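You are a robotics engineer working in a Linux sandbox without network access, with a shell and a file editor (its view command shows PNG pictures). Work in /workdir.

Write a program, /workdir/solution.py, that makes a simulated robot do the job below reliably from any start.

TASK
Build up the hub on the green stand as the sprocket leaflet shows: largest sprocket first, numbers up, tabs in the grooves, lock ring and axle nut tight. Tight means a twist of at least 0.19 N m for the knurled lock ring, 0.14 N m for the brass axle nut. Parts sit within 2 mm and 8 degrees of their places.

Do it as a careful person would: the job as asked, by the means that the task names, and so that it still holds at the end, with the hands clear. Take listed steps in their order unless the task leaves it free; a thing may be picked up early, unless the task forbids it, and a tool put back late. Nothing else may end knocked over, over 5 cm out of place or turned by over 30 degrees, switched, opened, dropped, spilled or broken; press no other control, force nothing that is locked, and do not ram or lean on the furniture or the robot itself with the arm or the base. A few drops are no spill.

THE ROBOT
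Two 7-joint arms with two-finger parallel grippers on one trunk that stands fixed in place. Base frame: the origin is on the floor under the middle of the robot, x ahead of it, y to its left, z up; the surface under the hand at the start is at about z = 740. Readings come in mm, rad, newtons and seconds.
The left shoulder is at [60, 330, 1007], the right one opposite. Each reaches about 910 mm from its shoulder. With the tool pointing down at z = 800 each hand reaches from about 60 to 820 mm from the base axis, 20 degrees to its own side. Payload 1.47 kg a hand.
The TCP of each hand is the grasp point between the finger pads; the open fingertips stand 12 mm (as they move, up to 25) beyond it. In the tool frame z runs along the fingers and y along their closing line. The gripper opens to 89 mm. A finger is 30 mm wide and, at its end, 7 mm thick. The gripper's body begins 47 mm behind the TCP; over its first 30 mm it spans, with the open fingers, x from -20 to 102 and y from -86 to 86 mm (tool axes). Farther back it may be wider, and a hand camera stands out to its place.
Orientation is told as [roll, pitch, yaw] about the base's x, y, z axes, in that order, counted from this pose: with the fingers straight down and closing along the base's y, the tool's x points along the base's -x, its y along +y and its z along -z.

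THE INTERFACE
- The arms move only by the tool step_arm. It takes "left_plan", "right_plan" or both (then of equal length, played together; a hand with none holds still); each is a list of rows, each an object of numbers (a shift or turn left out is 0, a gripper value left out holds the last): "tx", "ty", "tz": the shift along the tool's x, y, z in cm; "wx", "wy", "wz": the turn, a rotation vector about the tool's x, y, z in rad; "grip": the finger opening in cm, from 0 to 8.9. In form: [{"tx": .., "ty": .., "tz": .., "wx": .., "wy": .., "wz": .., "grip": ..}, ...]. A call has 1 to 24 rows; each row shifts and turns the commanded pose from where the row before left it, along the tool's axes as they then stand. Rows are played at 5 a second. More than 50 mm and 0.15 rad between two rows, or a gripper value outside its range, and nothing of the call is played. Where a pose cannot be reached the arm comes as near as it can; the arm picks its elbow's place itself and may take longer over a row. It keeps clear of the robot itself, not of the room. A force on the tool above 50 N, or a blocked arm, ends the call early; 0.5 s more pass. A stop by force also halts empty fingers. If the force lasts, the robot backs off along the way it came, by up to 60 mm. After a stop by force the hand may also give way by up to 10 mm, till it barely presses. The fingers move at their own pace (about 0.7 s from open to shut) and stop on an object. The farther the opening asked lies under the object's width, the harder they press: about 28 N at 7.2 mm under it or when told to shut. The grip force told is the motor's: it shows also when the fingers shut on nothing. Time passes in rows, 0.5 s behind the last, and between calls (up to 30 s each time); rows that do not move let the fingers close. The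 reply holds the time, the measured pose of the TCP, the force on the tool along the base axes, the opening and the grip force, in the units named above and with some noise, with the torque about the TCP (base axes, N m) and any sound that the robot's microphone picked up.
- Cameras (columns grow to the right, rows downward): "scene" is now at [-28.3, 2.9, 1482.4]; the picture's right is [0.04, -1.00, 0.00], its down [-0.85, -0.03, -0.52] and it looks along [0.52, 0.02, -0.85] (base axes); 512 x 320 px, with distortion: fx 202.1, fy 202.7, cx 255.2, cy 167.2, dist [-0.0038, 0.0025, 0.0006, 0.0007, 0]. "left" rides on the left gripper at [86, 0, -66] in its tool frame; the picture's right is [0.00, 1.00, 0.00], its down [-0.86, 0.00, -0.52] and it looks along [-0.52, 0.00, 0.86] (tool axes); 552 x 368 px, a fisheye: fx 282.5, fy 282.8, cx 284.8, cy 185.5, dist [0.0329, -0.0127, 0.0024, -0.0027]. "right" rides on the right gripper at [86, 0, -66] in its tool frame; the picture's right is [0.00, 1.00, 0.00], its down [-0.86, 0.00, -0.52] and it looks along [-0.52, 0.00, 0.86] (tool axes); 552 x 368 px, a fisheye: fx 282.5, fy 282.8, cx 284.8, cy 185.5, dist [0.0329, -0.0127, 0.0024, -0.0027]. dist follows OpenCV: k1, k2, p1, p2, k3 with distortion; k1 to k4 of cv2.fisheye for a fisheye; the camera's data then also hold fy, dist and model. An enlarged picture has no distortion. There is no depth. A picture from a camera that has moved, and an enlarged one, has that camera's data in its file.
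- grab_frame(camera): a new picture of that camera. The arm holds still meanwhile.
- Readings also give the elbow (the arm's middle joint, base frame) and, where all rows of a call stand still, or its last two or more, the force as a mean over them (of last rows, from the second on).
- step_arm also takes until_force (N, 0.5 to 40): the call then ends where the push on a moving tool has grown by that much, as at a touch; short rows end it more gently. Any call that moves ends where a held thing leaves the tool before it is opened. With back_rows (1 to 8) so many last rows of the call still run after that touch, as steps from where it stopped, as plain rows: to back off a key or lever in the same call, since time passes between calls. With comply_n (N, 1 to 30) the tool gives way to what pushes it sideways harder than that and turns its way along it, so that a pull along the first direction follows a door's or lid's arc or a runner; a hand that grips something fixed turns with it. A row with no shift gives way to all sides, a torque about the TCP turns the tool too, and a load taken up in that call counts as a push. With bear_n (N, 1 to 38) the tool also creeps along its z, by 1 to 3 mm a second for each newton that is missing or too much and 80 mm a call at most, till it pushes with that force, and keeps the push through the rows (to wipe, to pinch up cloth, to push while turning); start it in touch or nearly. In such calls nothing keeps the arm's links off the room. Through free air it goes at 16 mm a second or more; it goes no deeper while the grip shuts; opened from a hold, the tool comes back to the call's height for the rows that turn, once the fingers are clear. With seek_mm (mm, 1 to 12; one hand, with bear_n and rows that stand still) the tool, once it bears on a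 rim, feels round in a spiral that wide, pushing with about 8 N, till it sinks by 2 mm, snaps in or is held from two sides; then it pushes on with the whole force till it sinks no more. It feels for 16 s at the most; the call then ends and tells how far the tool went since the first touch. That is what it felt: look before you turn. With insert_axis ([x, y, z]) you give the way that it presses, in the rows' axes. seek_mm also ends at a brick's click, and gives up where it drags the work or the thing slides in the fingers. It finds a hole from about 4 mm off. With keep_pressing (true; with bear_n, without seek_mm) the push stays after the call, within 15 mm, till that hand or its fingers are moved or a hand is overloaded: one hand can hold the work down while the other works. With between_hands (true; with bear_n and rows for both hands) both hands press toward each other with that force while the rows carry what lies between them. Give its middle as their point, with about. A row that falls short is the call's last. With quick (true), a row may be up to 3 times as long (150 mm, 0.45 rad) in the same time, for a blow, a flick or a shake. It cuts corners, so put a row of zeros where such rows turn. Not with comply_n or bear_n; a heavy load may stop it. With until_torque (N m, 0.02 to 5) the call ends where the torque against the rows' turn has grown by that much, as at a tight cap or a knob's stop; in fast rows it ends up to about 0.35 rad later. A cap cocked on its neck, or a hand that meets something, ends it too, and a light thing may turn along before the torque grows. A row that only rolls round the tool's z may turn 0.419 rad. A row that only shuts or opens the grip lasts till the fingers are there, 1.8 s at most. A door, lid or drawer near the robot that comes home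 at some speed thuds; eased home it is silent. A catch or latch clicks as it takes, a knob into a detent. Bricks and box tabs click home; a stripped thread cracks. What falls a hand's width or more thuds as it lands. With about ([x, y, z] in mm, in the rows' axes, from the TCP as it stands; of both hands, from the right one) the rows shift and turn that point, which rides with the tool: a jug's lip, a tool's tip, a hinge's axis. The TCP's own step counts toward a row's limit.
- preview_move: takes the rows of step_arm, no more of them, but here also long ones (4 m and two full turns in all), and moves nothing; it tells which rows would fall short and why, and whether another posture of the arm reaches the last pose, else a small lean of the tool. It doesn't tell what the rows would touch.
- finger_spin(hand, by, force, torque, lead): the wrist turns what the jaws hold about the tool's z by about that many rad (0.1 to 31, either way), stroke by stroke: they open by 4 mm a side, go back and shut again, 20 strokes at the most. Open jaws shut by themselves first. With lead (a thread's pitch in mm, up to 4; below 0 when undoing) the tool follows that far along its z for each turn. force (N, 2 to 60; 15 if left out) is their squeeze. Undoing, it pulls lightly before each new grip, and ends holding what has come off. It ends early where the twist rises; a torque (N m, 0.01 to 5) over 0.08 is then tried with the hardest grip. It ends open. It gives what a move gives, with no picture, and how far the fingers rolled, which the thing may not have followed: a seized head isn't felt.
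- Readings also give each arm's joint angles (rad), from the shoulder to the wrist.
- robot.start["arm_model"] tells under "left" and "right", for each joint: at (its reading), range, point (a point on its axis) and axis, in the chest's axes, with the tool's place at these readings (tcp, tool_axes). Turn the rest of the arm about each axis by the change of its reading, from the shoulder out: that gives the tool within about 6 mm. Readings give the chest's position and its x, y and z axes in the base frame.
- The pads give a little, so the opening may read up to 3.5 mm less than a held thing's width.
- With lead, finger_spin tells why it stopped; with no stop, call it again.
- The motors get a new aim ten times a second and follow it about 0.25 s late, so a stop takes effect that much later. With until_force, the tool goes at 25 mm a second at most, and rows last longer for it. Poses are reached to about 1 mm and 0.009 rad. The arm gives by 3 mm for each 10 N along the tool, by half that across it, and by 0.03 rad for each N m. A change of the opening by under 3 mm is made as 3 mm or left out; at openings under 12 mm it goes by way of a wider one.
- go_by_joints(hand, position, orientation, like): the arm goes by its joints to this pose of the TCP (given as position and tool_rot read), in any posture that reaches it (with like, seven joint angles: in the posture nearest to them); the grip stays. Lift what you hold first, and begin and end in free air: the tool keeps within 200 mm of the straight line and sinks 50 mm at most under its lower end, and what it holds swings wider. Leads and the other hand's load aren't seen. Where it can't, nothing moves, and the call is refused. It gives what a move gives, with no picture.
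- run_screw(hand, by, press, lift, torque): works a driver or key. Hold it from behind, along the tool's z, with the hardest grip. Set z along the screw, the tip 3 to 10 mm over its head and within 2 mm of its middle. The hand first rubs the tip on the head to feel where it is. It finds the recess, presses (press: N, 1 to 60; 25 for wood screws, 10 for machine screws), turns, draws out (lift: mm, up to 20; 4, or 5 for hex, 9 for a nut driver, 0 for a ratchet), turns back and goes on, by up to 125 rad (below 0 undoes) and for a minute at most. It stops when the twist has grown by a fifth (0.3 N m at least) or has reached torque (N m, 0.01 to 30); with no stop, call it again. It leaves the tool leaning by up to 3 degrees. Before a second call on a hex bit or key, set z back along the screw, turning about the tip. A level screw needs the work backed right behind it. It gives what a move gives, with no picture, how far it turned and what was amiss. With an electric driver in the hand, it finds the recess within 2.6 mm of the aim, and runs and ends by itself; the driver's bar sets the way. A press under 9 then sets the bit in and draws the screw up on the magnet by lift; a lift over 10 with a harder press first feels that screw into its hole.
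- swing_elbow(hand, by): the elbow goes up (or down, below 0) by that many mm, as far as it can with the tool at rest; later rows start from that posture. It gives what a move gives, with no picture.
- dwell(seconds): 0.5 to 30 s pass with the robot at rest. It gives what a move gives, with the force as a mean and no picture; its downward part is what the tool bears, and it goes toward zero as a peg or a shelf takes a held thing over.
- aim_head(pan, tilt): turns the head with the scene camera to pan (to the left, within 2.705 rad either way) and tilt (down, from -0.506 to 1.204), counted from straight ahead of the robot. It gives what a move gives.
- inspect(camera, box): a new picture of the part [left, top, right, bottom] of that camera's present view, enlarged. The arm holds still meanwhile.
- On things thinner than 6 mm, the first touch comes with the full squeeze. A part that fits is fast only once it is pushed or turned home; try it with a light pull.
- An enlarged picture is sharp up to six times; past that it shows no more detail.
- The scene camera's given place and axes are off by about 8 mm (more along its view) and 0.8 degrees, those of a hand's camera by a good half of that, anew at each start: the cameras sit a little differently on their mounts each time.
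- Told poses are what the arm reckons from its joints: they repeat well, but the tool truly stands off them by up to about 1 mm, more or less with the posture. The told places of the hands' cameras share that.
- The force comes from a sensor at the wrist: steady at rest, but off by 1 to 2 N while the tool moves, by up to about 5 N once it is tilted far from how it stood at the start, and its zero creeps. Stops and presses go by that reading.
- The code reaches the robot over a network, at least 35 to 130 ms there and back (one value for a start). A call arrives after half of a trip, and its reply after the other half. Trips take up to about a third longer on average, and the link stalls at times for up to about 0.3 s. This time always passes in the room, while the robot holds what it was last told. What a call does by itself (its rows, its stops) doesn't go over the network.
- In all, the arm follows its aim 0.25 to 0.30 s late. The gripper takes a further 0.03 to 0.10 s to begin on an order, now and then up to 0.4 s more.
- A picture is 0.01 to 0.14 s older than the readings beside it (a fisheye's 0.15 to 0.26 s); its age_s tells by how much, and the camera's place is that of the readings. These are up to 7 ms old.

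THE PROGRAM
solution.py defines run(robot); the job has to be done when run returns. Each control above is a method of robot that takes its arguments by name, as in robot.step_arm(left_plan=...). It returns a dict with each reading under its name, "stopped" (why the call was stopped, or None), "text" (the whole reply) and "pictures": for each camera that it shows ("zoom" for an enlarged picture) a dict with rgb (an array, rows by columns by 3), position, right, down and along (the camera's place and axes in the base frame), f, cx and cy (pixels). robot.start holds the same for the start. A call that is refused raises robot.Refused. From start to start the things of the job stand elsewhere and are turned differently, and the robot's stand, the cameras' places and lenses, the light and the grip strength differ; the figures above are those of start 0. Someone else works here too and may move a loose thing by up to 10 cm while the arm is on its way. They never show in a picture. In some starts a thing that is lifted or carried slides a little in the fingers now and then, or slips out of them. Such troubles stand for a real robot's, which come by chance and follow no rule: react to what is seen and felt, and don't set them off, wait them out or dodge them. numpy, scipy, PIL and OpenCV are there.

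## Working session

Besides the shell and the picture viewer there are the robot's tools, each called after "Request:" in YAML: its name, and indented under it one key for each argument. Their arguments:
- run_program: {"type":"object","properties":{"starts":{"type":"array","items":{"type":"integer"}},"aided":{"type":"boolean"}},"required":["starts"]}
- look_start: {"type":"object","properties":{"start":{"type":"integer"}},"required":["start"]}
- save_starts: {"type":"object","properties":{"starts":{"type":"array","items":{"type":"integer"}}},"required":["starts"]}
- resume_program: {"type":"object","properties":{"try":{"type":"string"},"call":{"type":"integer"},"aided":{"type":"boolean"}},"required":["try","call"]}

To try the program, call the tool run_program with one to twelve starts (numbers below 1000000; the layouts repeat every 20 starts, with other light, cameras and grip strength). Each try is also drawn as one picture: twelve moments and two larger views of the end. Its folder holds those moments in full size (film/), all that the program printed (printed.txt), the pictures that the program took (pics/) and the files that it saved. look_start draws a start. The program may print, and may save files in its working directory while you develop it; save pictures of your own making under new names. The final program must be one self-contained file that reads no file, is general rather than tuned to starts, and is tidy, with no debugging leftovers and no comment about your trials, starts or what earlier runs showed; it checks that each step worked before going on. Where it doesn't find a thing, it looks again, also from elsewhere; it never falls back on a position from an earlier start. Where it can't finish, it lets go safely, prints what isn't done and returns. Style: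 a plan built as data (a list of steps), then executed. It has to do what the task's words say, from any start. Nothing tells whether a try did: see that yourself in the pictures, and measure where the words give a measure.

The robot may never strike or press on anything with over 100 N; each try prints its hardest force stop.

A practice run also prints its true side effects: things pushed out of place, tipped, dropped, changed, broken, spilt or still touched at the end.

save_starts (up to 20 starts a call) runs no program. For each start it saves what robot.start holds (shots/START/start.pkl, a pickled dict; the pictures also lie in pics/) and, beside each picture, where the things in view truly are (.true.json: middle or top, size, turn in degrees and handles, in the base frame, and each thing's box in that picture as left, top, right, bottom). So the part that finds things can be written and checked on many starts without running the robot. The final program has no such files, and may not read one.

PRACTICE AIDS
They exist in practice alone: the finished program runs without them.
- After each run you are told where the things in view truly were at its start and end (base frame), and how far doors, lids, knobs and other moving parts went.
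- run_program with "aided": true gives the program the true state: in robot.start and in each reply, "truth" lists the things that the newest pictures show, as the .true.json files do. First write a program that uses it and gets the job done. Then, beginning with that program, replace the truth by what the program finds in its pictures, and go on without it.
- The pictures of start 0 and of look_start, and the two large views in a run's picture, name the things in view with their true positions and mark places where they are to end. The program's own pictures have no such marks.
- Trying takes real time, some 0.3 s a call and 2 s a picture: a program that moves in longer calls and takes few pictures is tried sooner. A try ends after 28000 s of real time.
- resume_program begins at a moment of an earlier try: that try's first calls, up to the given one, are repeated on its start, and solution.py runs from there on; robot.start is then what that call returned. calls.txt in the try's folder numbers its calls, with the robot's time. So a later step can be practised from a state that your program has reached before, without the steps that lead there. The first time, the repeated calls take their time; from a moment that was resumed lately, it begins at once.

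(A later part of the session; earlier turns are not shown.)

```bash
cd /workdir && sed -n 1,470p src/g_job.py
```

```text
# ---------------------------------------------------------------- the job

HOVER, CLOSE = 65.0, 25.0   # how far back from a grasp the hand takes its two looks
ATTEMPTS = 32
CERTAIN = 1.0               # the score of a place where a part has just been
GENTLE, CREEP = 1.2, 0.4    # N and mm a row: a touch that does not swing a thin part in the fingers


def likeliest_axis(pecks):
    """Where to try next after pecks (x, y, height) that landed on a shaft's rim. Its axis is near
    where it was seen, not just where they were and, if the rim is bevelled, nearer to the deeper ones."""
    spots = np.mgrid[-2.5:2.55:0.1, -2.5:2.55:0.1].reshape(2, -1).T
    apart = np.linalg.norm(spots[:, None] - pecks[:, :2], axis=2)
    cost = 5 * np.log(1 + (spots ** 2).sum(1) / 1.2) - 2 * np.log(1 - 0.8 * np.exp(-(apart / 0.35) ** 2)).sum(1)
    out, up = (values - values.mean(-1, keepdims=True) for values in (np.minimum(apart, 2), pecks[:, 2]))
    bevel = np.clip(out @ up / ((out ** 2).sum(1) + 0.1), 0, 1)
    cost += ((up - bevel[:, None] * out) ** 2).sum(1) / 0.35 ** 2
    return spots[cost.argmin()]


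def off_grooves(place):
    """By how much the tabs of a sprocket at this place on the hub miss the grooves."""
    return abs(wrap(place.yaw, 2 * math.pi / 3))


def natural_heading(tool):
    """The heading at which a hand that leans like this has the most reach to spare."""
    return math.pi / 2 - 0.3 * tool.R[2, 0]


@dataclass
class Hold:
    arm: Arm
    kind: Kind
    grasp: Grasp
    part: Pose      # in the tool frame
    origin: Pose    # where the part was taken from
    reversed: bool  # its number faces away from the hand
    yaw: float = 0  # the part's turn on the hub
    tries: int = 0


class Job:
    def __init__(self, robot, plan):
        self.link, self.plan, self.done = Link(robot), plan, 0
        self.head = Head(self.link)
        self.arms = [Arm(self.link, "left"), Arm(self.link, "right")]
        self.hub, self.hubs = None, {}      # as last seen, and as each arm reckons it
        self.bench, self.head_error = None, np.zeros(3)
        self.sightings = []                 # in the order in which they are to be tried
        self.obstacles = []                 # empty pegs and whatever the fingers have met, as columns
        self.places = []                    # of the fitted parts, in the hub's frame
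        self.tried = []                     # the tool's poses at the picks of this step
        self.working, self.hold, self.tightened = self.arms[0], None, None

    # ---- getting about

    def safe_height(self, tool):
        """The tool's height at which the hand, and what it holds, pass over the axle."""
        return self.hub.p[2] + AXLE_TOP + 20 - (hand_points(18) @ tool.R[2]).min()

    def route(self, start, goal):
        """Up, across and down to the goal."""
        if math.dist(goal.p[:2], start.p[:2]) < 30 and angle_between(start, goal) < 0.3:
            return [goal.at_height(max(goal.p[2], start.p[2])), goal]
        height = max(self.safe_height(start), self.safe_height(goal))
        return [pose.at_height(max(height, pose.p[2])) for pose in (start, goal)] + [goal]

    def travel(self, arm, goal, opening=None):
        """Goes to the goal with the other arm out of the way, from a fresh posture if need be."""
        if self.working is not arm:
            self.park()
        self.working = arm
        if not arm.follows(*self.route(arm.aim, goal)):
            note("UNFOLD", arm.name, goal.p, arm.heading(goal), arm.reading("joint angles"))
            arm.feel(arm.aim.at_height(max(arm.aim.p[2] + 5, self.safe_height(arm.aim) + 70)), 12, step=5)
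            arm.unfold()
            if not arm.follows(*self.route(arm.aim, goal)):
                arm.missed.append(goal)
                raise OutOfReach(f"the {arm.name} arm cannot get there")
        arm.move(*self.route(arm.aim, goal), step=30 if self.hold else 45, opening=opening)

    def park(self):
        self.travel(self.working, self.working.parking)

    # ---- the hub

    def locate_stand(self):
        for aim in (None, (0.0, 1.0), (0.5, 0.95), (-0.5, 0.95), (0.0, 0.7)):
            if aim:
                self.head.aim(*aim)
            stand = find_stand(self.head.look())
            if stand is not None:
                return stand
        raise Trouble("the green stand is not to be seen")

    def measure_hub(self, arm):
        """Measures the hub as this arm reckons places, from another side if need be."""
        shape = hub_shape()
        for heading in (1.57, 2.4, 3.14):
            axes, pose = tool_axes(arm.side * heading), self.hub
            if not self.hubs:
                self.travel(arm, Pose(pose.p + 110 * UP, axes))
                pose, support = find_hub(arm.look(pose([0, 0, -15]), 80), shape, pose, 45, range(-15, 16, 5))
                if support < 0.5:
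                    continue
            self.travel(arm, Pose(pose.p + 70 * UP, axes))
            view = arm.look(pose([0, 0, -10]), 45)
            pose, support = refine([(view, shape)], search(view, shape, pose, 4), [3, 3, 3, 0, 0, 0.05])
            if support > 0.5:
                self.hub = self.hubs[arm] = pose
                return
        raise Trouble("the hub is not seen clearly")

    def prepare(self):
        for arm in self.arms:
            arm.unfold()
        stand = self.locate_stand()
        self.hub = self.bench = level(stand - STAND_TOP * UP)
        tiles = self.head_tiles()
        for arm in self.arms:
            self.travel(arm, Pose(self.hub.p + [-60, arm.side * 60, 130], tool_axes(arm.side * math.pi / 2)))
            arm.calibrate()
            self.measure_hub(arm)
        self.bench, self.head_error = self.hub, (stand - self.hub.p) * [1, 1, 0]
        self.survey(tiles)

    def stack(self, count):
        """The first parts of the plan in their places, as tubes in the hub's frame."""
        return [(0, step.kind.radius, step.seat, step.top) for step in self.plan[:count]]

    def bulk(self, count):
        """The hub with so many parts on, as tubes in its frame."""
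        return [(0, 29, STAND_TOP, SHOULDER)] + HUB_COLUMNS + self.stack(count)

    def assembly_shape(self):
        """The hub with the parts that are on it."""
        stack = self.stack(self.done)
        shapes = [unhidden(posed(step.kind.shape, place), HUB_COLUMNS + stack[k + 1:])
                  for k, (step, place) in enumerate(zip(self.plan, self.places))] + [unhidden(hub_shape(), stack)]
        return lambda eye: joined(*[shape(eye) for shape in shapes])

    # ---- finding parts

    def head_tiles(self):
        """Enlarged views from the head that together cover the board."""
        corners = [[(x + i * 260, y + j * 350, BOARD) for i in (0, 1) for j in (0, 1)]
                   for x in (-250, -10) for y in (-500, -170, 160)]
        views = [self.head.look(self.bench(tile) + self.head_error) for tile in corners]
        return [view for view in views if view]

    def view_of(self, place, radius):
        """A view from straight above a place on the board, in a list that is empty if no hand gets there."""
        for arm in sorted(self.arms, key=lambda arm: -arm.side * place[1]):
            for heading in (1.57, 2.4, 3.14, 0.8):
                axes = tool_axes(arm.side * heading, 0.25)
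                tool = Pose(place - axes @ CAMERA_MOUNT.p, axes).at_height(self.hub.p[2] + 85)
                if arm.reaches(tool):
                    with suppress(OutOfReach):
                        self.travel(arm, tool, opening=89)
                        return [arm.look(np.append(place[:2], self.hub.p[2] + BOARD + 8), radius)]
        return []

    def spot(self, views, middle, height, half, cell, lost=None):
        """Sightings of the parts that are still to be fitted, at this height round the middle."""
        if not views:
            return []
        for view in views:
            for _, radius, low, high in self.bulk(self.done):
                if high > height:
                    view.hide(self.hub(np.vstack([arc(radius, z, spacing=4)[0] for z in (max(low, height), high)])))
        chart = Map(views, level([*middle[:2], self.hub.p[2] + height]), half, cell)
        sightings = spot_parts(chart, [step.kind for step in self.plan[self.done:]], lost)
        return [sighting for sighting in sightings if self.bench.inv(sighting.pose.p)[0] < BOARD_HIGH[0]]

    def survey(self, tiles=None):
        """Looks for all parts with the head, and with a hand where the hub hides the board from it."""
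        if not tiles:
            self.park()
            tiles = self.head_tiles()
        for view in tiles:
            view.camera = view.camera + -self.head_error
        behind = self.hub.p * (1 + 105 / np.linalg.norm(self.hub.p[:2]))
        self.sightings = (self.spot(tiles, self.bench.p, BOARD + 13, (240, 490), 0.7)
                          + self.spot(self.view_of(behind, 110), behind, BOARD + 13, 110, 0.5))
        self.sort_sightings()

    def sort_sightings(self):
        """Keeps those of the parts still to be fitted: the clearest first, and like parts from left to right."""
        pending = [step.kind for step in self.plan[self.done:]]
        self.sightings = [sighting for sighting in self.sightings if sighting.kind in pending]
        self.sightings.sort(key=lambda s: (-min(s.score, 0.6), -s.pose.p[1]) if s.kind is SPACER else (-s.score, 0))

    def off_axis(self, place):
        return math.dist(place[:2], self.hub.p[:2])

    def look_round(self, kind, places):
        """Looks from above for a lost part round these places, and puts what is new there first.
        Near the hub it looks on the stack, and under it from all sides."""
        known, seen = [s for s in self.sighted(kind) if s.score > 0.6], []
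        if any(self.off_axis(place) < 110 for place in places):
            top = min(self.plan[self.done].seat, BODY_TOP) + kind.height
            seen = self.spot(self.view_of(self.hub.p, 110), self.hub.p, top, 65 + kind.radius, 0.5, kind)
            seen = [s for s in seen if self.off_axis(s.pose.p) < GUARD.radius]
            places = [place for place in places if self.off_axis(place) >= 110]
            places += [self.bench(polar(125, angle)) for angle in spins(4)]
        for place in places:
            views = self.view_of(place, 140)
            for top in kind.tops:
                seen += self.spot(views, place, top, 140 + kind.radius / 2, 0.6, kind)
        fresh = []
        for sighting in sorted(seen, key=lambda s: -s.score):
            if sighting.kind is kind and not any(sighting.near(other, 15) for other in known + fresh):
                self.forget(sighting)
                fresh.append(sighting)
        self.sightings = fresh + self.sightings
        note("round", kind.name, *[f'{s.score:.2f}{s.pose.p.round()}' for s in self.sighted(kind)[:5]])

    def sighted(self, kind):
        return [sighting for sighting in self.sightings if sighting.kind is kind]

    def remember(self, kind, pose, view=None):
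        """Notes where a part has just been seen or put, as the first place to look for it."""
        self.sightings.insert(0, Sighting(kind, pose, CERTAIN, view))

    def forget(self, sighting):
        self.sightings = [s for s in self.sightings if s.kind is not sighting.kind or not s.near(sighting, 15)]

    def look_closely(self, sighting):
        """A sighting from where the hand would go in, of a part that stands on its peg, lies flat or leans."""
        kind, guess = sighting.kind, level(sighting.pose.p)
        choice = self.choose_grasp(kind, sighting.pose, self.done)
        if not choice:
            return Sighting(kind, guess, 0.0)
        arm, grasp, _ = choice
        self.travel(arm, self.way_in(sighting.pose * grasp.tool, grasp, HOVER), opening=min(89, grasp.opening + 20))
        view = arm.look(guess.p, kind.radius + 28)
        rises = (0, -5, 5) if self.on_stack(guess) else [self.hub.p[2] + top - guess.p[2] for top in kind.tops]
        guesses = [along_sight(view, guess, rise) for rise in rises]
        fits = [fit_part(view, kind, start, 26) for start in guesses]
        for tilt in kind.tilts:
            if best_of(fits)[1] < (0.7 if tilt < 0.2 or kind is SLEEVE else 0.75):
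                fits += [fit_part(view, kind, start, 26, tilt) for start in guesses]
        pose, support = best_of(fits)
        note("look", kind.name, pose.p, pose.yaw, pose.tilt, support)
        return Sighting(kind, pose, support, view)

    def first_look(self, sighting):
        """The close sighting of a part, or None if it is not there. A doubtful one gets another look."""
        found = self.look_closely(sighting)
        if found.score > 0.42 and (found.score < 0.57 or found.pose.tilt > 0.2 or not found.near(sighting, 20)):
            found = self.look_closely(found)
        return found if found.score > 0.57 else None

    def with_side_told(self, sighting):
        """Looks for a sprocket's number, from straight above if the close view does not show it."""
        kind, pose = sighting.kind, sighting.pose
        if not kind.keyed or shows_number(sighting.view, kind, pose):
            return sighting
        views = self.view_of(pose.p, kind.radius + 15)
        return sighting if any(shows_number(view, kind, pose) for view in views) else upside_down(sighting)

    def find(self, kind):
        """A close sighting of the part. Where it is not as it was seen, the search grows ever wider."""
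        last = [sighting.pose.p for sighting in self.sighted(kind)[:1]]
        everywhere = [self.bench([x, y, BOARD]) for y in range(400, -401, -200) for x in (-150, 60)]
        searches = [(lambda: None, 1), (lambda: self.look_round(kind, last), 4),
                    (self.survey, 3), (lambda: self.look_round(kind, everywhere), 8)]
        duds = []
        for look, tries in searches:
            look()
            for sighting in [s for s in self.sighted(kind) if not any(s.near(dud, 8) for dud in duds)][:tries]:
                self.forget(sighting)
                found = sighting if sighting.view else self.first_look(sighting)
                if found:
                    return self.with_side_told(found)
                duds.append(sighting)
        raise Missing(f"the {kind.name} is nowhere to be seen within reach")

    # ---- choosing a grasp

    def loose_things(self):
        """The parts still on the board and the other obstacles there, as columns."""
        pending = [step.kind for step in self.plan[self.done:]]
        parts = [s for kind in dict.fromkeys(pending) for rank, s in enumerate(self.sighted(kind))
                 if s.score > 0.45 or rank < pending.count(kind) - bool(self.hold and self.hold.kind is kind)]
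        return self.obstacles + [(*s.pose.p[:2], s.kind.radius, 0, s.pose.p[2]) for s in parts]

    def hub_clearance(self, points, built):
        """How far the points keep from the stand and the hub, whose thin discs are taken as thicker."""
        x, y, z = self.hub.p
        columns = [(x, y, radius, z + low - 12, z + high) for _, radius, low, high in self.bulk(built)]
        return min(clearance(points, columns), box_clearance(self.hub.inv(points), -STAND_HALF, STAND_HALF, STAND_TOP))

    def clutter_clearance(self, points):
        """How far the points keep from the leaflet and the clutter that slope up behind the board."""
        ahead, _, up = self.bench.inv(points).T
        return (0.7 * (BOARD_HIGH[0] + up - BOARD - ahead)).min()

    def room(self, points, spare, built):
        """How far the points keep from the hub with so many parts on and from all else but the thing at `spare`."""
        others = [column for column in self.loose_things() if math.dist(column[:2], spare[:2]) > column[2]]
        return min(self.hub_clearance(points, built), clearance(points, others), self.clutter_clearance(points))

    def ground_clearance(self, points):
        """How far the points keep from the board and the table."""
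        points = self.bench.inv(points)
        return min(box_clearance(points, BOARD_LOW, BOARD_HIGH, BOARD), points[:, 2].min() - TABLE)

    def gets_to(self, arm, *tools):
        """Whether the arm reaches these poses with its wrist and forearm clear of the hub and the clutter."""
        if not all(map(arm.reaches, tools)):
            return False
        points = np.vstack([arm.forearm(tool) for tool in tools])
        return min(self.hub_clearance(points, len(self.plan)), self.clutter_clearance(points)) > 60

    @staticmethod
    def way_in(tool, grasp, distance):
        return tool + distance * (-tool.R[:, 2] if grasp.slanted else UP)

    def swept(self, tool, grasp):
        """Points that the hand passes on its way to the grasp, short of the last bit, which it feels."""
        way = [self.way_in(tool, grasp, distance) for distance in np.linspace(6, HOVER, 6)]
        hand = hand_points(grasp.opening)
        return np.vstack([pose(hand) for pose in way + [way[-1] + rise * UP for rise in (20, 40, 60, 85)]])

    def on_peg(self, kind, pose):
        return abs(pose.p[2] - self.hub.p[2] - kind.tops[0]) < 3 and pose.tilt < 0.06

    def on_stack(self, pose):
        return pose.p[2] > self.hub.p[2] + SHOULDER - 20

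    def grasp_sets(self, kind, pose):
        """The sets of grasps for a part as it lies, the preferred one first. On a flat part two sets take turns."""
        if kind is SLEEVE and pose.tilt > 0.2:
            return [tumbled_grasps(pose)]
        if not kind.low_grasps or (self.on_peg(kind, pose) and not self.tried):
            return [kind.grasps]
        flat = pose.p[2] < self.hub.p[2] + kind.tops[1] + 2
        return [kind.flat_grasps, kind.low_grasps] if flat and len(self.tried) % 4 > 1 else [kind.low_grasps]

    def choose_grasp(self, kind, pose, built, stay=1):
        """The arm and grasp for a part, and the room that they leave; or None. A part that cannot
        be lifted past the hub with so many parts on gets a hold that drags it."""
        overhang = max(radius for _, radius, _, _ in self.bulk(built))
        gap = np.inf if self.on_stack(pose) else self.off_axis(pose.p) - kind.radius - overhang
        sets = [[grasp for grasp in grasps if grasp.slanted or gap > 3] for grasps in self.grasp_sets(kind, pose)]
        sets.append(hooks(kind, pose) if gap < 50 else [])
        return next(filter(None, (self.best_grasp(grasps, pose, built, stay) for grasps in sets)), None)

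    def best_grasp(self, grasps, pose, built, stay):
        """Of the grasps in reach, the one that leaves the most room and is the most natural."""
        options = []
        for grasp in grasps:
            tool = pose * grasp.tool
            swept, sight = self.swept(tool, grasp), np.linspace(tool(CAMERA_MOUNT.p), pose.p + 25 * UP, 15)
            if self.hub_clearance(swept, built) < 1 or self.clutter_clearance(swept) < -8:
                continue
            room = min(self.room(np.vstack([swept, sight]), pose.p, built), 12)
            ground = min(self.ground_clearance(tool(hand_points(grasp.opening))), 2)
            failures = sum(math.dist(tool.p, old.p) < 20 and angle_between(tool, old) < 0.3 for old in self.tried)
            for arm in self.arms:
                heading = arm.side * arm.heading(tool)
                cost = 2 * abs(heading - natural_heading(tool)) + 0.03 * max(0.0, -arm.side * pose.p[1])
                cost += grasp.handicap + 3 * failures + stay * (arm is not self.working)
                if not grasp.prone or (room > 5 and heading < 2.3):
                    options.append((room + 6 * ground - cost, arm, grasp, room))
        for _, arm, grasp, room in sorted(options, key=lambda option: -option[0]):
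            way = [self.way_in(pose * grasp.tool, grasp, distance) for distance in (150, 0)]
            if self.gets_to(arm, *way) and (arm.posture_for(way[1])[0][3] < 3.05 or arm.follows(*way)):
                return arm, grasp, room
        return None

    # ---- picking

    @staticmethod
    def second_look(sighting, near):
        """The part's pose from both looks, which together tell its height."""
        kind, pose, far = sighting.kind, sighting.pose, sighting.view
        pairs, tilt = [(far, sighting.shape), (near, sighting.shape)], 0.1 if pose.tilt > 0.06 else 0.01
        starts = [along_sight(far, pose, rise) for rise in range(-9, 10, 3)]
        pose, _ = best_of(refine(pairs, start, leeway(kind, 3, 2, tilt)) for start in starts)
        pose, support = refine(pairs[1:], pose, leeway(kind, 1, 0.01, 0.002))
        note("again", pose.p, pose.yaw, pose.tilt, _, support)
        if support < 0.35:
            raise Trouble(f"the {kind.name} is no longer where it was")
        return pose if pose.tilt > 0.06 else level(pose.p, pose.yaw)

    def take(self, sighting):
        """Picks up a part that has been seen from close by, or else drags it clear of the hub."""
        choice = self.choose_grasp(sighting.kind, sighting.pose, self.done, stay=10)
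        if not choice:
            raise Trouble(f"the {sighting.kind.name} is out of reach")
        arm, grasp, _ = choice
        self.remember(sighting.kind, sighting.pose)
        self.tried.append(sighting.pose * grasp.tool)
        self.travel(arm, self.way_in(self.tried[-1], grasp, HOVER), opening=grasp.opening)
        (self.drag if grasp.drags else self.pick)(arm, grasp, sighting)

    def freest_way(self, arm, grasp, sighting):
        """The shift along the board that takes a hooked part clear of the hub and meets the least."""
        place, radius = sighting.pose.p, sighting.kind.radius
        moving = np.vstack([arm.aim(hand_points(grasp.opening)) + 4 * UP, arc(radius, spacing=6)[0] + place])
        shifts = [np.array(polar(length, angle)) for length in (30, 50, 70, 95) for angle in spins(16)]
        shifts = [s for s in shifts if self.off_axis(place + s) > max(120, radius + 75) and arm.reaches(arm.aim + s)]
        return max(shifts, default=np.zeros(3), key=lambda shift: -0.05 * np.linalg.norm(shift) + sum(
            min(self.room(moving + share * shift, place, self.done), 8) for share in (0.33, 0.67, 1)))

    def drag(self, arm, grasp, sighting):
        """Pulls a part from under the stack to where a hand can come down on it."""
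        kind, tool = sighting.kind, sighting.pose * grasp.tool
        note("hook", arm.name, arm.heading(tool), tool.R[2, 2], (sighting.pose.p - self.hub.p))
        try:
            arm.move(self.way_in(tool, grasp, 10), until_force=6)
            if not arm.feel(tool, 2.5, step=1):
                arm.feel(tool + -16 * UP, 2.5, step=1)
            arm.move(arm.aim + 0.5 * UP)
            if grasp.width:
                arm.grip(8)
            start = arm.aim.p
            arm.feel(arm.aim + self.freest_way(arm, grasp, sighting), 5, step=3)
            arm.feel(arm.aim + -16 * UP, 2.5, step=1)
            note("dragged", start - tool.p, arm.aim.p - start, arm.opening)
        finally:
            arm.grip(grasp.opening)
            end = arm.aim.p
            arm.feel(self.way_in(arm.aim, grasp, HOVER), 12, step=5)
        self.forget(sighting)
        self.remember(kind, (sighting.pose + (end - start)).at_height(self.hub.p[2] + BOARD + kind.height))

    def pick(self, arm, grasp, sighting):
        kind, pose = sighting.kind, sighting.pose
        note("grasp", arm.name, arm.heading(pose * grasp.tool), grasp.tool.inv.p, self.room(self.swept(pose * grasp.tool, grasp), pose.p, self.done), 'REVERSED' * sighting.reversed)
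        arm.move(self.way_in(pose * grasp.tool, grasp, CLOSE), until_force=8)
        pose = self.second_look(sighting, arm.look(pose.p, kind.radius + 9))
        arm.move(self.way_in(pose * grasp.tool, grasp, 14), until_force=8)
        self.close_on(arm, kind, grasp, pose)
        self.hold = Hold(arm, kind, grasp, arm.pose.inv * pose, pose, sighting.reversed)
        if self.on_peg(kind, pose):
            self.obstacles.append((*pose.p[:2], min(kind.radius, 24), 0, pose.p[2]))
        if self.feel(arm.aim + 10 * UP, 12):
            raise Trouble(f"the {kind.name} does not come free")
        arm.move(self.way_in(arm.aim, grasp, HOVER - 10))
        self.forget(sighting)

    def close_on(self, arm, kind, grasp, pose):
        arm.feel(pose * grasp.tool, 3)
        short = (pose.inv * arm.pose).p[2] - grasp.tool.p[2]
        if short > 4:
            tips = arm.pose([[-8, side * (arm.opening / 2 + 4), fingertip(arm.opening)] for side in (-1, 1)])
            self.obstacles += [(x, y, 10, z - 10, z + 5) for x, y, z in tips]
            raise Trouble(f"the fingers do not get down to the {kind.name}")
        width = arm.grip(grasp.width - 8)
        note("closed", short, width - grasp.width, arm.reading("wrist_force"))
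        if not -3.5 < width - grasp.width < 2:
            raise Trouble(f"the fingers did not close on the {kind.name} as they should")

    def gripping(self):
        return abs(self.hold.arm.opening - self.hold.grasp.width) < 4

    def feel(self, goal, force, step=2.0):
        """A guarded move with a part in the fingers."""
        touched = self.hold.arm.feel(goal, force, step)
        if not self.gripping():
            raise Trouble(f"the {self.hold.kind.name} slipped out")
        return touched

    def let_go(self):
```

```bash
cd /workdir && sed -n 470,907p src/g_job.py
```

```text
    def let_go(self):
        arm, grasp = self.hold.arm, self.hold.grasp
        self.hold = None
        arm.grip(grasp.opening)
        arm.move(arm.aim + 45 * UP, step=20)

    # ---- turning over

    @staticmethod
    def way_out(arm, tool):
        """From the meeting of the hands: straight back, then with the fingers turned down."""
        back = tool + [0, arm.side * 150, 0]
        axis = np.cross(tool.R[:, 2], -UP)
        return [back, Pose(back.p, turn(*axis / np.linalg.norm(axis) * math.acos(-tool.R[2, 2])) @ tool.R)]

    def meeting(self, taker):
        """The tool's pose that stands the held part on edge between the arms, and the other hand's
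        grasp from behind it, with its fingers across those of the first."""
        hold, giver, options = self.hold, self.hold.arm, []
        behind = Pose([0, 0, -hold.kind.height], turn(x=math.pi))
        holding = hand_points(hold.grasp.width)
        gaps = [cdist(holding, (hold.part * behind * grasp.tool)(hand_points(grasp.opening))).min()
                for grasp in hold.kind.grasps]
        for spin in spins(36):
            part = Pose([500, 0, self.hub.p[2] + 200], turn(x=-giver.side * math.pi / 2) @ turn(z=spin))
            for grasp in [grasp for grasp, gap in zip(hold.kind.grasps, gaps) if gap > 0.8 * max(gaps)]:
                tools = {giver: part * hold.part.inv, taker: part * behind * grasp.tool}
                if all(abs(tool.R[2, 1]) < 0.98 for tool in tools.values()):
                    cost = sum(3 * tool.R[2, 2] - tool.R[2, 0] for tool in tools.values())
                    options.append((cost, tools, grasp, part * behind))
        for _, tools, grasp, part in sorted(options, key=lambda option: option[0]):
            if all(arm.reaches(goal) for arm, tool in tools.items() for goal in [tool] + self.way_out(arm, tool)):
                return tools[giver], grasp, part
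        raise Trouble(f"the hands cannot meet to turn the {hold.kind.name} over")

    def take_over(self, taker, grasp, pose):
        """Closes the other hand on the held part, which it expects at this pose, and gives its hold."""
        kind, out = self.hold.kind, pose.R[:, 2]
        taker.move(*self.way_out(taker, pose * grasp.tool)[::-1], pose * grasp.tool + 100 * out, opening=89)
        view = taker.look(pose.p, kind.radius + 20)
        seen = Sighting(kind, *best_of(fit_part(view, kind, pose, 8, tilt) for tilt in (0, 0.15)), view)
        seen = seen if shows_number(view, kind, seen.pose) else upside_down(seen)
        grasp = min(kind.grasps, key=lambda other: angle_between(seen.pose * other.tool, taker.aim))
        taker.move(seen.pose * grasp.tool + CLOSE * out, opening=grasp.opening)
        pairs = [(view, seen.shape), (taker.look(pose.p, kind.radius + 9), seen.shape)]
        pose, support = refine(pairs, seen.pose, leeway(kind, 2, 2, 0.02))
        note("behind", (seen.pose.inv * pose).p, seen.score, support, seen.reversed)
        if support < 0.4:
            raise Trouble(f"the {kind.name} is not seen in the other hand")
        taker.move(pose * grasp.tool + 14 * out)
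        self.close_on(taker, kind, grasp, pose)
        return Hold(taker, kind, grasp, taker.pose.inv * pose, self.hold.origin, seen.reversed)

    def turn_over(self):
        """Passes the part to the other hand, which takes it from its other side."""
        giver, taker = sorted(self.arms, key=lambda arm: arm is not self.hold.arm)
        tool, grasp, pose = self.meeting(taker)
        back, down = self.way_out(giver, tool)
        self.travel(giver, down)
        giver.move(back, tool, step=30)
        idle, opening = taker, grasp.opening
        try:
            opening, self.hold = self.hold.grasp.opening, self.take_over(taker, grasp, pose)
            self.working, idle = taker, giver
        finally:
            idle.grip(opening)
            idle.move(*self.way_out(idle, idle.aim), idle.parking, step=20)
            self.working.move(*self.way_out(self.working, self.working.aim), step=30)

    # ---- setting aside

    def free_spots(self):
        """The tool's poses that have the held part, as it is turned now, on free pieces of the board."""
        hold, arm, things = self.hold, self.hold.arm, self.loose_things()
        lying = arm.aim * hold.part
        foot = lying([0, 0, -hold.kind.height]) - hold.kind.radius * math.sin(lying.tilt) * UP
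        spots = [self.bench([x, y, BOARD]) for x in np.arange(BOARD_LOW[0] + 35, BOARD_HIGH[0] - 60, 15)
                 for y in range(-300, 301, 15) if 180 < math.hypot(x, y) < 300]
        ample = hold.kind.radius + 25
        spots.sort(key=lambda spot: 0.02 * np.linalg.norm(spot - foot) - min(clearance(spot[None], things), ample))
        for spot in spots:
            tool = arm.aim + (spot - foot)
            if clearance(spot[None], things) > hold.kind.radius and self.gets_to(arm, tool):
                if self.room(self.swept(tool, hold.grasp), [0, 0], self.done) > 6:
                    yield tool

    def put_down(self, tools):
        """Sets the held part down with the first of these poses of the tool that the arm gets to."""
        hold, arm = self.hold, self.hold.arm
        for tool in tools:
            with suppress(OutOfReach):
                self.travel(arm, tool + (hold.kind.radius + 10) * UP)
                self.feel(tool + -2 * UP, 3, step=1.5)
                self.remember(hold.kind, arm.pose * hold.part)
                return self.let_go()
        raise Trouble(f"there is no free place for the {hold.kind.name}")

    def put_back(self):
        """Sets the held part down where it was taken from, or else on a free place."""
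        self.put_down(chain([self.hold.origin * self.hold.part.inv], self.free_spots()))

    def clear_sleeve(self):
        """Moves the sleeve away if the sprockets would overhang it, and tells whether it is clear."""
        if not self.hold:
            sighting = self.find(SLEEVE)
            choice = self.choose_grasp(SLEEVE, sighting.pose, len(self.plan))
            if choice and choice[2] >= 12 and not choice[1].slanted:
                self.remember(SLEEVE, sighting.pose)
                return True
            self.take(sighting)
        if not self.hold:
            return False
        self.put_down(self.free_spots())
        return True

    # ---- fitting

    def over_hub(self, height, shift=(0, 0), twist=0.0):
        """The tool's pose that has the held part on the hub's axis, its underside at this height."""
        hold = self.hold
        return self.hubs[hold.arm] * level([*shift, height + hold.kind.height], hold.yaw + twist) * hold.part.inv

    def underside(self):
        """Where the middle of the held part's underside is, in the hub's frame."""
        hold = self.hold
        return (self.hubs[hold.arm].inv * hold.arm.pose * hold.part)([0, 0, -hold.kind.height])

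    def choose_turn(self):
        """Turns the part as the leaflet shows it, or else as its tabs and the arm's reach allow."""
        hold, arm = self.hold, self.hold.arm
        if hold.kind is SLEEVE and hold.part.inv(CAMERA_MOUNT.p)[2] < -SLEEVE.height / 2:
            hold.part = hold.part * Pose([0, 0, -SLEEVE.height], turn(x=math.pi))
        first = 0.0 if hold.kind.keyed else (self.hub.inv * hold.origin).yaw
        if hold.kind.corners:
            first -= wrap(first, 2 * math.pi / hold.kind.corners)
        hold.yaw = 0.0
        natural = arm.side * natural_heading(self.over_hub(0)) - arm.heading(self.over_hub(0))
        others = sorted(hold.kind.fitting_turns, key=lambda yaw: abs(wrap(yaw - natural)))
        for hold.yaw in others if hold.kind is SLEEVE else [first] + others:
            if self.gets_to(arm, self.over_hub(SHOULDER / 2), self.over_hub(AXLE_TOP + 40), self.viewpoint()):
                return
        raise Trouble(f"the hub is out of reach with the {hold.kind.name}")

    def viewpoint(self):
        """The tool's pose from which its camera sees the hub past the held part, or through its bore."""
        tool = self.over_hub(AXLE_TOP + 10)
        away = (self.hub.p - tool(CAMERA_MOUNT.p)) * [1, 1, 0]
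        distance = np.linalg.norm(away)
        return tool + away / distance * (self.hold.kind.radius + 4) if distance > 40 else tool

    def look_at_held(self):
        """Looks how the part lies in the fingers."""
        hold, arm, kind = self.hold, self.hold.arm, self.hold.kind
        expected = arm.pose * hold.part
        view = arm.look(expected.p, kind.radius + 10)
        shape = unhidden(kind.shape, HUB_COLUMNS, self.hubs[arm].inv * expected)
        pose, support = refine([(view, shape)], expected, leeway(kind, 2, 0.05 if kind is SLEEVE else 1, 0.03))
        if support < 0.8:
            slid = self.fit_slid(view, shape, expected)
            if slid[1] > support + (0.12 if support > 0.55 else 0):
                pose, support = slid
        note("held", (arm.pose.inv * pose).p - hold.part.p, rotvec((arm.pose.inv * pose).R @ hold.part.R.T) * 57.3, support)
        if support < 0.4:
            raise Trouble(f"the {kind.name} is not seen in the fingers")
        hold.part = arm.pose.inv * pose

    def fit_slid(self, view, shape, expected):
        """The pose of a held part that has slid, swung about the closing line or twisted, and how well it fits."""
        kind, axis = self.hold.kind, expected.R.T @ self.hold.arm.pose.R[:, 1]
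        swings = [Pose(R=turn(*angle * axis)) for angle in np.arange(-0.4, 0.41, 0.05)]
        guesses = [expected * Pose([0, 0, rise]) for rise in (0, -3, -6, 3)]
        fits = [refine([(view, shape)], search(view, shape, guess, 10, swings), leeway(kind, 3, 3, 0.1))
                for guess in guesses]
        if best_of(fits)[1] < 0.65 and kind.corners:
            fits += [fit_part(view, kind, guess, 10, tilt, shape) for guess in guesses for tilt in (0, 0.15, 0.3)]
        pose, support = best_of(fits)
        alike = [pose * spin for spin in yawed(kind.fitting_turns)]
        return min(alike, key=lambda other: angle_between(other, expected)), support

    def look_at_hub(self):
        """Finds the hub's axis from the very place from which the held part was seen."""
        arm, kind = self.hold.arm, self.hold.kind
        hub, (x, y, z) = self.hubs[arm], self.underside()
        cover = (kind.bore - 0.5, kind.radius + 1, z, z + kind.height)
        shape = unhidden(unhidden(hub_top_shape, HUB_COLUMNS + self.stack(self.done)), [cover], Pose([-x, -y, 0]))
        view = arm.look(hub([0, 0, 18]), 28)
        starts = hub, search(view, shape, hub, 8)
        pose, support = best_of(refine([(view, shape)], start, [1, 1, 0, 0, 0, 0], (4, 3, 2, 2)) for start in starts)
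        note("hub", pose.p - self.bench.p, support)
        if support < 0.55:
            whole, clear = find_hub(arm.look(hub.p, 130), self.assembly_shape(), hub, 110, [0])
            note("whole hub", whole.p - hub.p, whole.yaw - hub.yaw, clear)
            if clear < 0.4:
                raise Trouble("the hub is not seen clearly")
            if math.dist(whole.p, hub.p) > 4:
                self.hub, self.hubs = whole, {each: whole * hub.inv * old for each, old in self.hubs.items()}
                raise Trouble("the hub is not where it was")
        if support > 0.55 or math.dist(pose.p, hub.p) < 1.5:
            self.hub = self.hubs[arm] = pose

    def line_up(self, step):
        """Brings the held part over the mouth of its shaft."""
        arm = self.hold.arm
        self.choose_turn()
        self.travel(arm, self.viewpoint())
        self.look_at_held()
        self.look_at_hub()
        lowest = AXLE_TOP + 8 if step.mouth == AXLE_TOP else THREAD_TOP + 4
        arm.move(self.viewpoint(), self.over_hub(AXLE_TOP + 10), self.over_hub(lowest), step=12)

    def feel_axle(self):
        """Sets the held part's face on the axle: the height felt tells how far off it is along the line of sight."""
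        hold, arm = self.hold, self.hold.arm
        aside = 5.5 * np.cross((self.hubs[arm].R.T @ arm.aim.R)[:, 1], UP)[:2]
        arm.move(self.over_hub(AXLE_TOP + 6, aside))
        if not self.feel(self.over_hub(AXLE_TOP - 7, aside), GENTLE, CREEP):
            raise Trouble("the axle is not felt where it should be")
        error, part = self.underside()[2] - AXLE_TOP, arm.pose * hold.part
        note("axle", self.underside())
        ray = part.p - arm.pose(arm.mount.p)
        hold.part = arm.pose.inv * (part + ray * (np.clip(error, -0.6, 0.2) - error) / ray[2])
        arm.move(arm.aim + 2.5 * UP, self.over_hub(AXLE_TOP + 2.5))

    def feel_rim(self, step):
        """The height of the grooved body's rim, felt with the sprocket's tabs beside the grooves."""
        self.hold.arm.move(self.over_hub(THREAD_TOP + 4, twist=0.15))
        self.feel(self.over_hub(step.mouth - 3, twist=0.15), GENTLE, CREEP)
        height = self.underside()[2]
        note("rim", self.underside())
        if abs(height - step.mouth) > 2:
            raise Trouble("the hub's rim is not felt where it should be")
        self.hold.arm.move(self.over_hub(height + 1.5, twist=0.15), self.over_hub(height + 1.5))
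        return height

    def enter(self, step):
        """Brings the held part onto its shaft, pecking round the mouth till it goes on."""
        self.line_up(step)
        arm, catch = self.hold.arm, min(3, (step.mouth - step.seat) / 2)
        rim = self.feel_rim(step) if catch < 2 else step.mouth
        if step.mouth == AXLE_TOP:
            self.feel_axle()
        shift, twist, pecks = (0, 0), 0.0, []
        while len(pecks) < 30:
            self.feel(self.over_hub(max(step.seat - 1.5, rim - 5), shift, twist), GENTLE, CREEP)
            *place, height = self.underside()
            note("peck", np.array(shift), twist, self.underside())
            if height < rim - catch:
                self.hold.yaw += twist
                return
            pecks.append([*place, min(height, rim + 0.5)])
            if len(pecks) % 5 == 3:
                self.look_at_held()
            shift, hover = likeliest_axis(np.array(pecks)), max(height + 0.8, rim + 1.5)
            twist = 0.012 * (len(pecks) % 3 - 1) if len(pecks) > 7 and step.kind.keyed else 0.0
            arm.move(arm.aim + (hover - height) * UP, self.over_hub(hover, shift, twist))
        raise Trouble(f"the {step.kind.name} does not go onto the hub")

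    def lowest(self, step):
        """How low the held part gets before it is home, or the hand stands on the stack or the axle."""
        x, y, z = (self.hubs[self.hold.arm].inv * self.hold.arm.pose)(hand_points(self.hold.grasp.width)).T
        floor = np.select([np.hypot(x, y) < 7, np.hypot(x, y) < GUARD.radius + 3], [AXLE_TOP, step.seat], BOARD)
        return max(step.seat, self.underside()[2] - (z - floor).min())

    def slide_on(self, step):
        """Lowers the part till it or the hand comes to rest, easing it where it rubs."""
        self.enter(step)
        lowest = self.lowest(step)
        for _ in range(5):
            if self.underside()[2] < lowest + 1.5:
                break
            self.feel(self.over_hub(lowest - 0.5, self.underside()[:2]), 2.5, step=1.2)
            note("down", self.underside(), step.seat, lowest)
        if self.underside()[2] > max(lowest + 4, step.mouth - 6 if step.kind is SLEEVE else lowest):
            raise Trouble(f"the {step.kind.name} jams on the hub")
        self.let_go()

    def screw_on(self, step):
        """Runs the part down its thread till it is tight; takes it off again if that comes too soon or never."""
        self.enter(step)
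        self.feel(self.over_hub(step.seat - 1, self.underside()[:2]), 3, step=1)
        note("thread", self.underside(), step.seat)
        arm, turns = self.hold.arm, self.underside()[2] - step.seat
        made, stopped = arm.spin(turns + 4, torque=step.torque)
        if "torque asked" not in (stopped or "") or made < turns - 2:
            arm.spin(-made - 1.5)
            arm.grip(self.hold.grasp.width - 8)
            raise Trouble(f"the {step.kind.name} does not run home on its thread")
        self.tightened = step
        self.let_go()

    # ---- checking

    def seen_on_hub(self, step):
        """A sighting of the part wherever it has stayed on its shaft, or None."""
        arm, kind = self.working, step.kind
        hub, span = self.hubs[arm], step.mouth - step.seat
        view = arm.look(hub([0, 0, step.top + span / 2]), kind.radius + 8 + span / 3)

        def fit(rise, tilt):
            place = Pose([0, 0, step.top + rise])
            shape = unhidden(kind.shape, HUB_COLUMNS, place)
            pose, support = fit_part(view, kind, hub * place, 2, tilt, shape)
            if support <= 0.45:
                return pose, support
            return refine([(view, shape)], pose, leeway(kind, 1, 1, 0.1), (3, 2, 2))

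        pose, support = fit(0, 0)
        if support < 0.6:
            higher = [fit(rise, tilt) for rise in np.arange(2, span + 13, 4) for tilt in (0, 0.2)]
            pose, support = best_of([(pose, support)] + higher)
        if kind.keyed and pose.p[2] < hub.p[2] - 2:     # the hub hides the tabs, which can only be in its grooves
            alike = [pose * spin for spin in yawed(spins(kind.corners))]
            pose = min(alike, key=lambda other: off_grooves(hub.inv * other))
        note("seat", kind.name, (hub.inv * pose).p - [0, 0, step.top], pose.tilt * 57.3, (hub.inv * pose).yaw * 57.3, support)
        return Sighting(kind, pose, support, view) if support > 0.53 else None

    def is_home(self, step, sighting):
        place = self.hubs[self.working].inv * sighting.pose
        askew = step.kind.keyed and off_grooves(place) > 0.08
        loose = step.torque and self.tightened is not step
        return -3 < place.p[2] - step.top < 1.4 and place.tilt < 0.07 and not askew and not loose

    def check(self, step):
        """Whether the part is home, as seen from where the hand is or else from its usual side.
        A part that sits badly on the hub is noted, so that it is picked up again."""
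        arm, sighting = self.working, None
        for elsewhere in (False, True):
            if elsewhere:
                self.travel(arm, Pose(self.hub.p + 75 * UP, tool_axes(arm.side * math.pi / 2)), opening=89)
            sighting = self.seen_on_hub(step) or sighting
            if sighting:
                self.forget(sighting)
                if self.is_home(step, sighting):
                    self.places.append(level([0, 0, step.top], (self.hub.inv * sighting.pose).yaw))
                    return True
        if sighting:
            self.remember(step.kind, sighting.pose, sighting.view)
        return False

    # ---- the plan

    def back_off(self):
        """Gets the hand clear after a trouble, with the part if it still has it and that comes along."""
        arm = self.working
        clear = arm.aim.at_height(max(arm.aim.p[2] + 5, self.safe_height(arm.aim)))
        if self.hold and self.gripping() and not arm.feel(clear, 12, step=5):
            return
        self.hold = None
        arm.grip(min(89, arm.opening + 8))
        arm.feel(clear, 12, step=5)

    def attempt(self, action, *arguments):
        """What the action returns, or None if it runs into a trouble that another try may get round."""
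        try:
            return action(*arguments)
        except Missing:
            raise
        except Trouble as trouble:
            note("TROUBLE", trouble)
            print(f"trying again: {trouble}")
            self.back_off()
            return None

    def put_on(self, step):
        """Takes the part, anew if this hold on it has failed twice, and puts it on the hub."""
        if self.hold and self.hold.tries > 1:
            self.hold.tries = 0
            self.put_down(self.free_spots())
        if not self.hold:
            self.take(self.find(step.kind))
        if self.hold:
            self.hold.tries += 1
            if self.hold.reversed:
                self.turn_over()
            if self.hold.reversed:
                raise Trouble(f"the number of the {step.kind.name} is not seen")
            (self.screw_on if step.torque else self.slide_on)(step)

    def trace(self, kind, place):
        """Looks for a part that has left the hand at this place, unless it is known where it is."""
        if all(sighting.score < CERTAIN for sighting in self.sighted(kind)):
            self.look_round(kind, [place])

    def review(self, step):
        """Whether the part that has left the hand is home. If it is not on the hub, it is looked for."""
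        place = self.working.pose.p
        if self.off_axis(place) < 90 and self.check(step):
            return True
        self.trace(step.kind, place)
        return False

    def fit(self, step):
        """Carries out one step of the plan and checks it, trying again where it goes wrong."""
        self.tried.clear()
        for arm in self.arms:
            arm.missed.clear()
        for _ in range(ATTEMPTS):
            self.attempt(self.put_on, step)
            if not self.hold and self.attempt(self.review, step):
                return
        raise Trouble(f"the {step.kind.name} did not get home")

    def make_room(self):
        """Sees to it that the sleeve can still be reached once the sprockets are on."""
        with suppress(Missing):
            for _ in range(ATTEMPTS):
                if self.attempt(self.clear_sleeve):
                    return
                if not self.hold:
                    self.attempt(self.trace, SLEEVE, self.working.pose.p)

    def withdraw(self):
        """Sets down whatever is still held and takes the hand out of the way."""
        with suppress(Trouble):
            if self.hold:
                self.attempt(self.put_back)
            if self.hub:
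                self.attempt(self.park)

    def carry_out(self):
        try:
            self.prepare()
            self.make_room()
            for step in self.plan:
                note("=====", self.done, step.kind.name)
                self.fit(step)
                self.done += 1
                self.sort_sightings()
            print("the hub is built up, with the lock ring and the axle nut tight")
        except Trouble as trouble:
            note("GIVING UP", trouble)
            print(f"giving up: {trouble}")
            print("not fitted:", ", ".join(step.kind.name for step in self.plan[self.done:]))
        self.withdraw()


def run(robot):
    Job(robot, build_plan()).carry_out()
```

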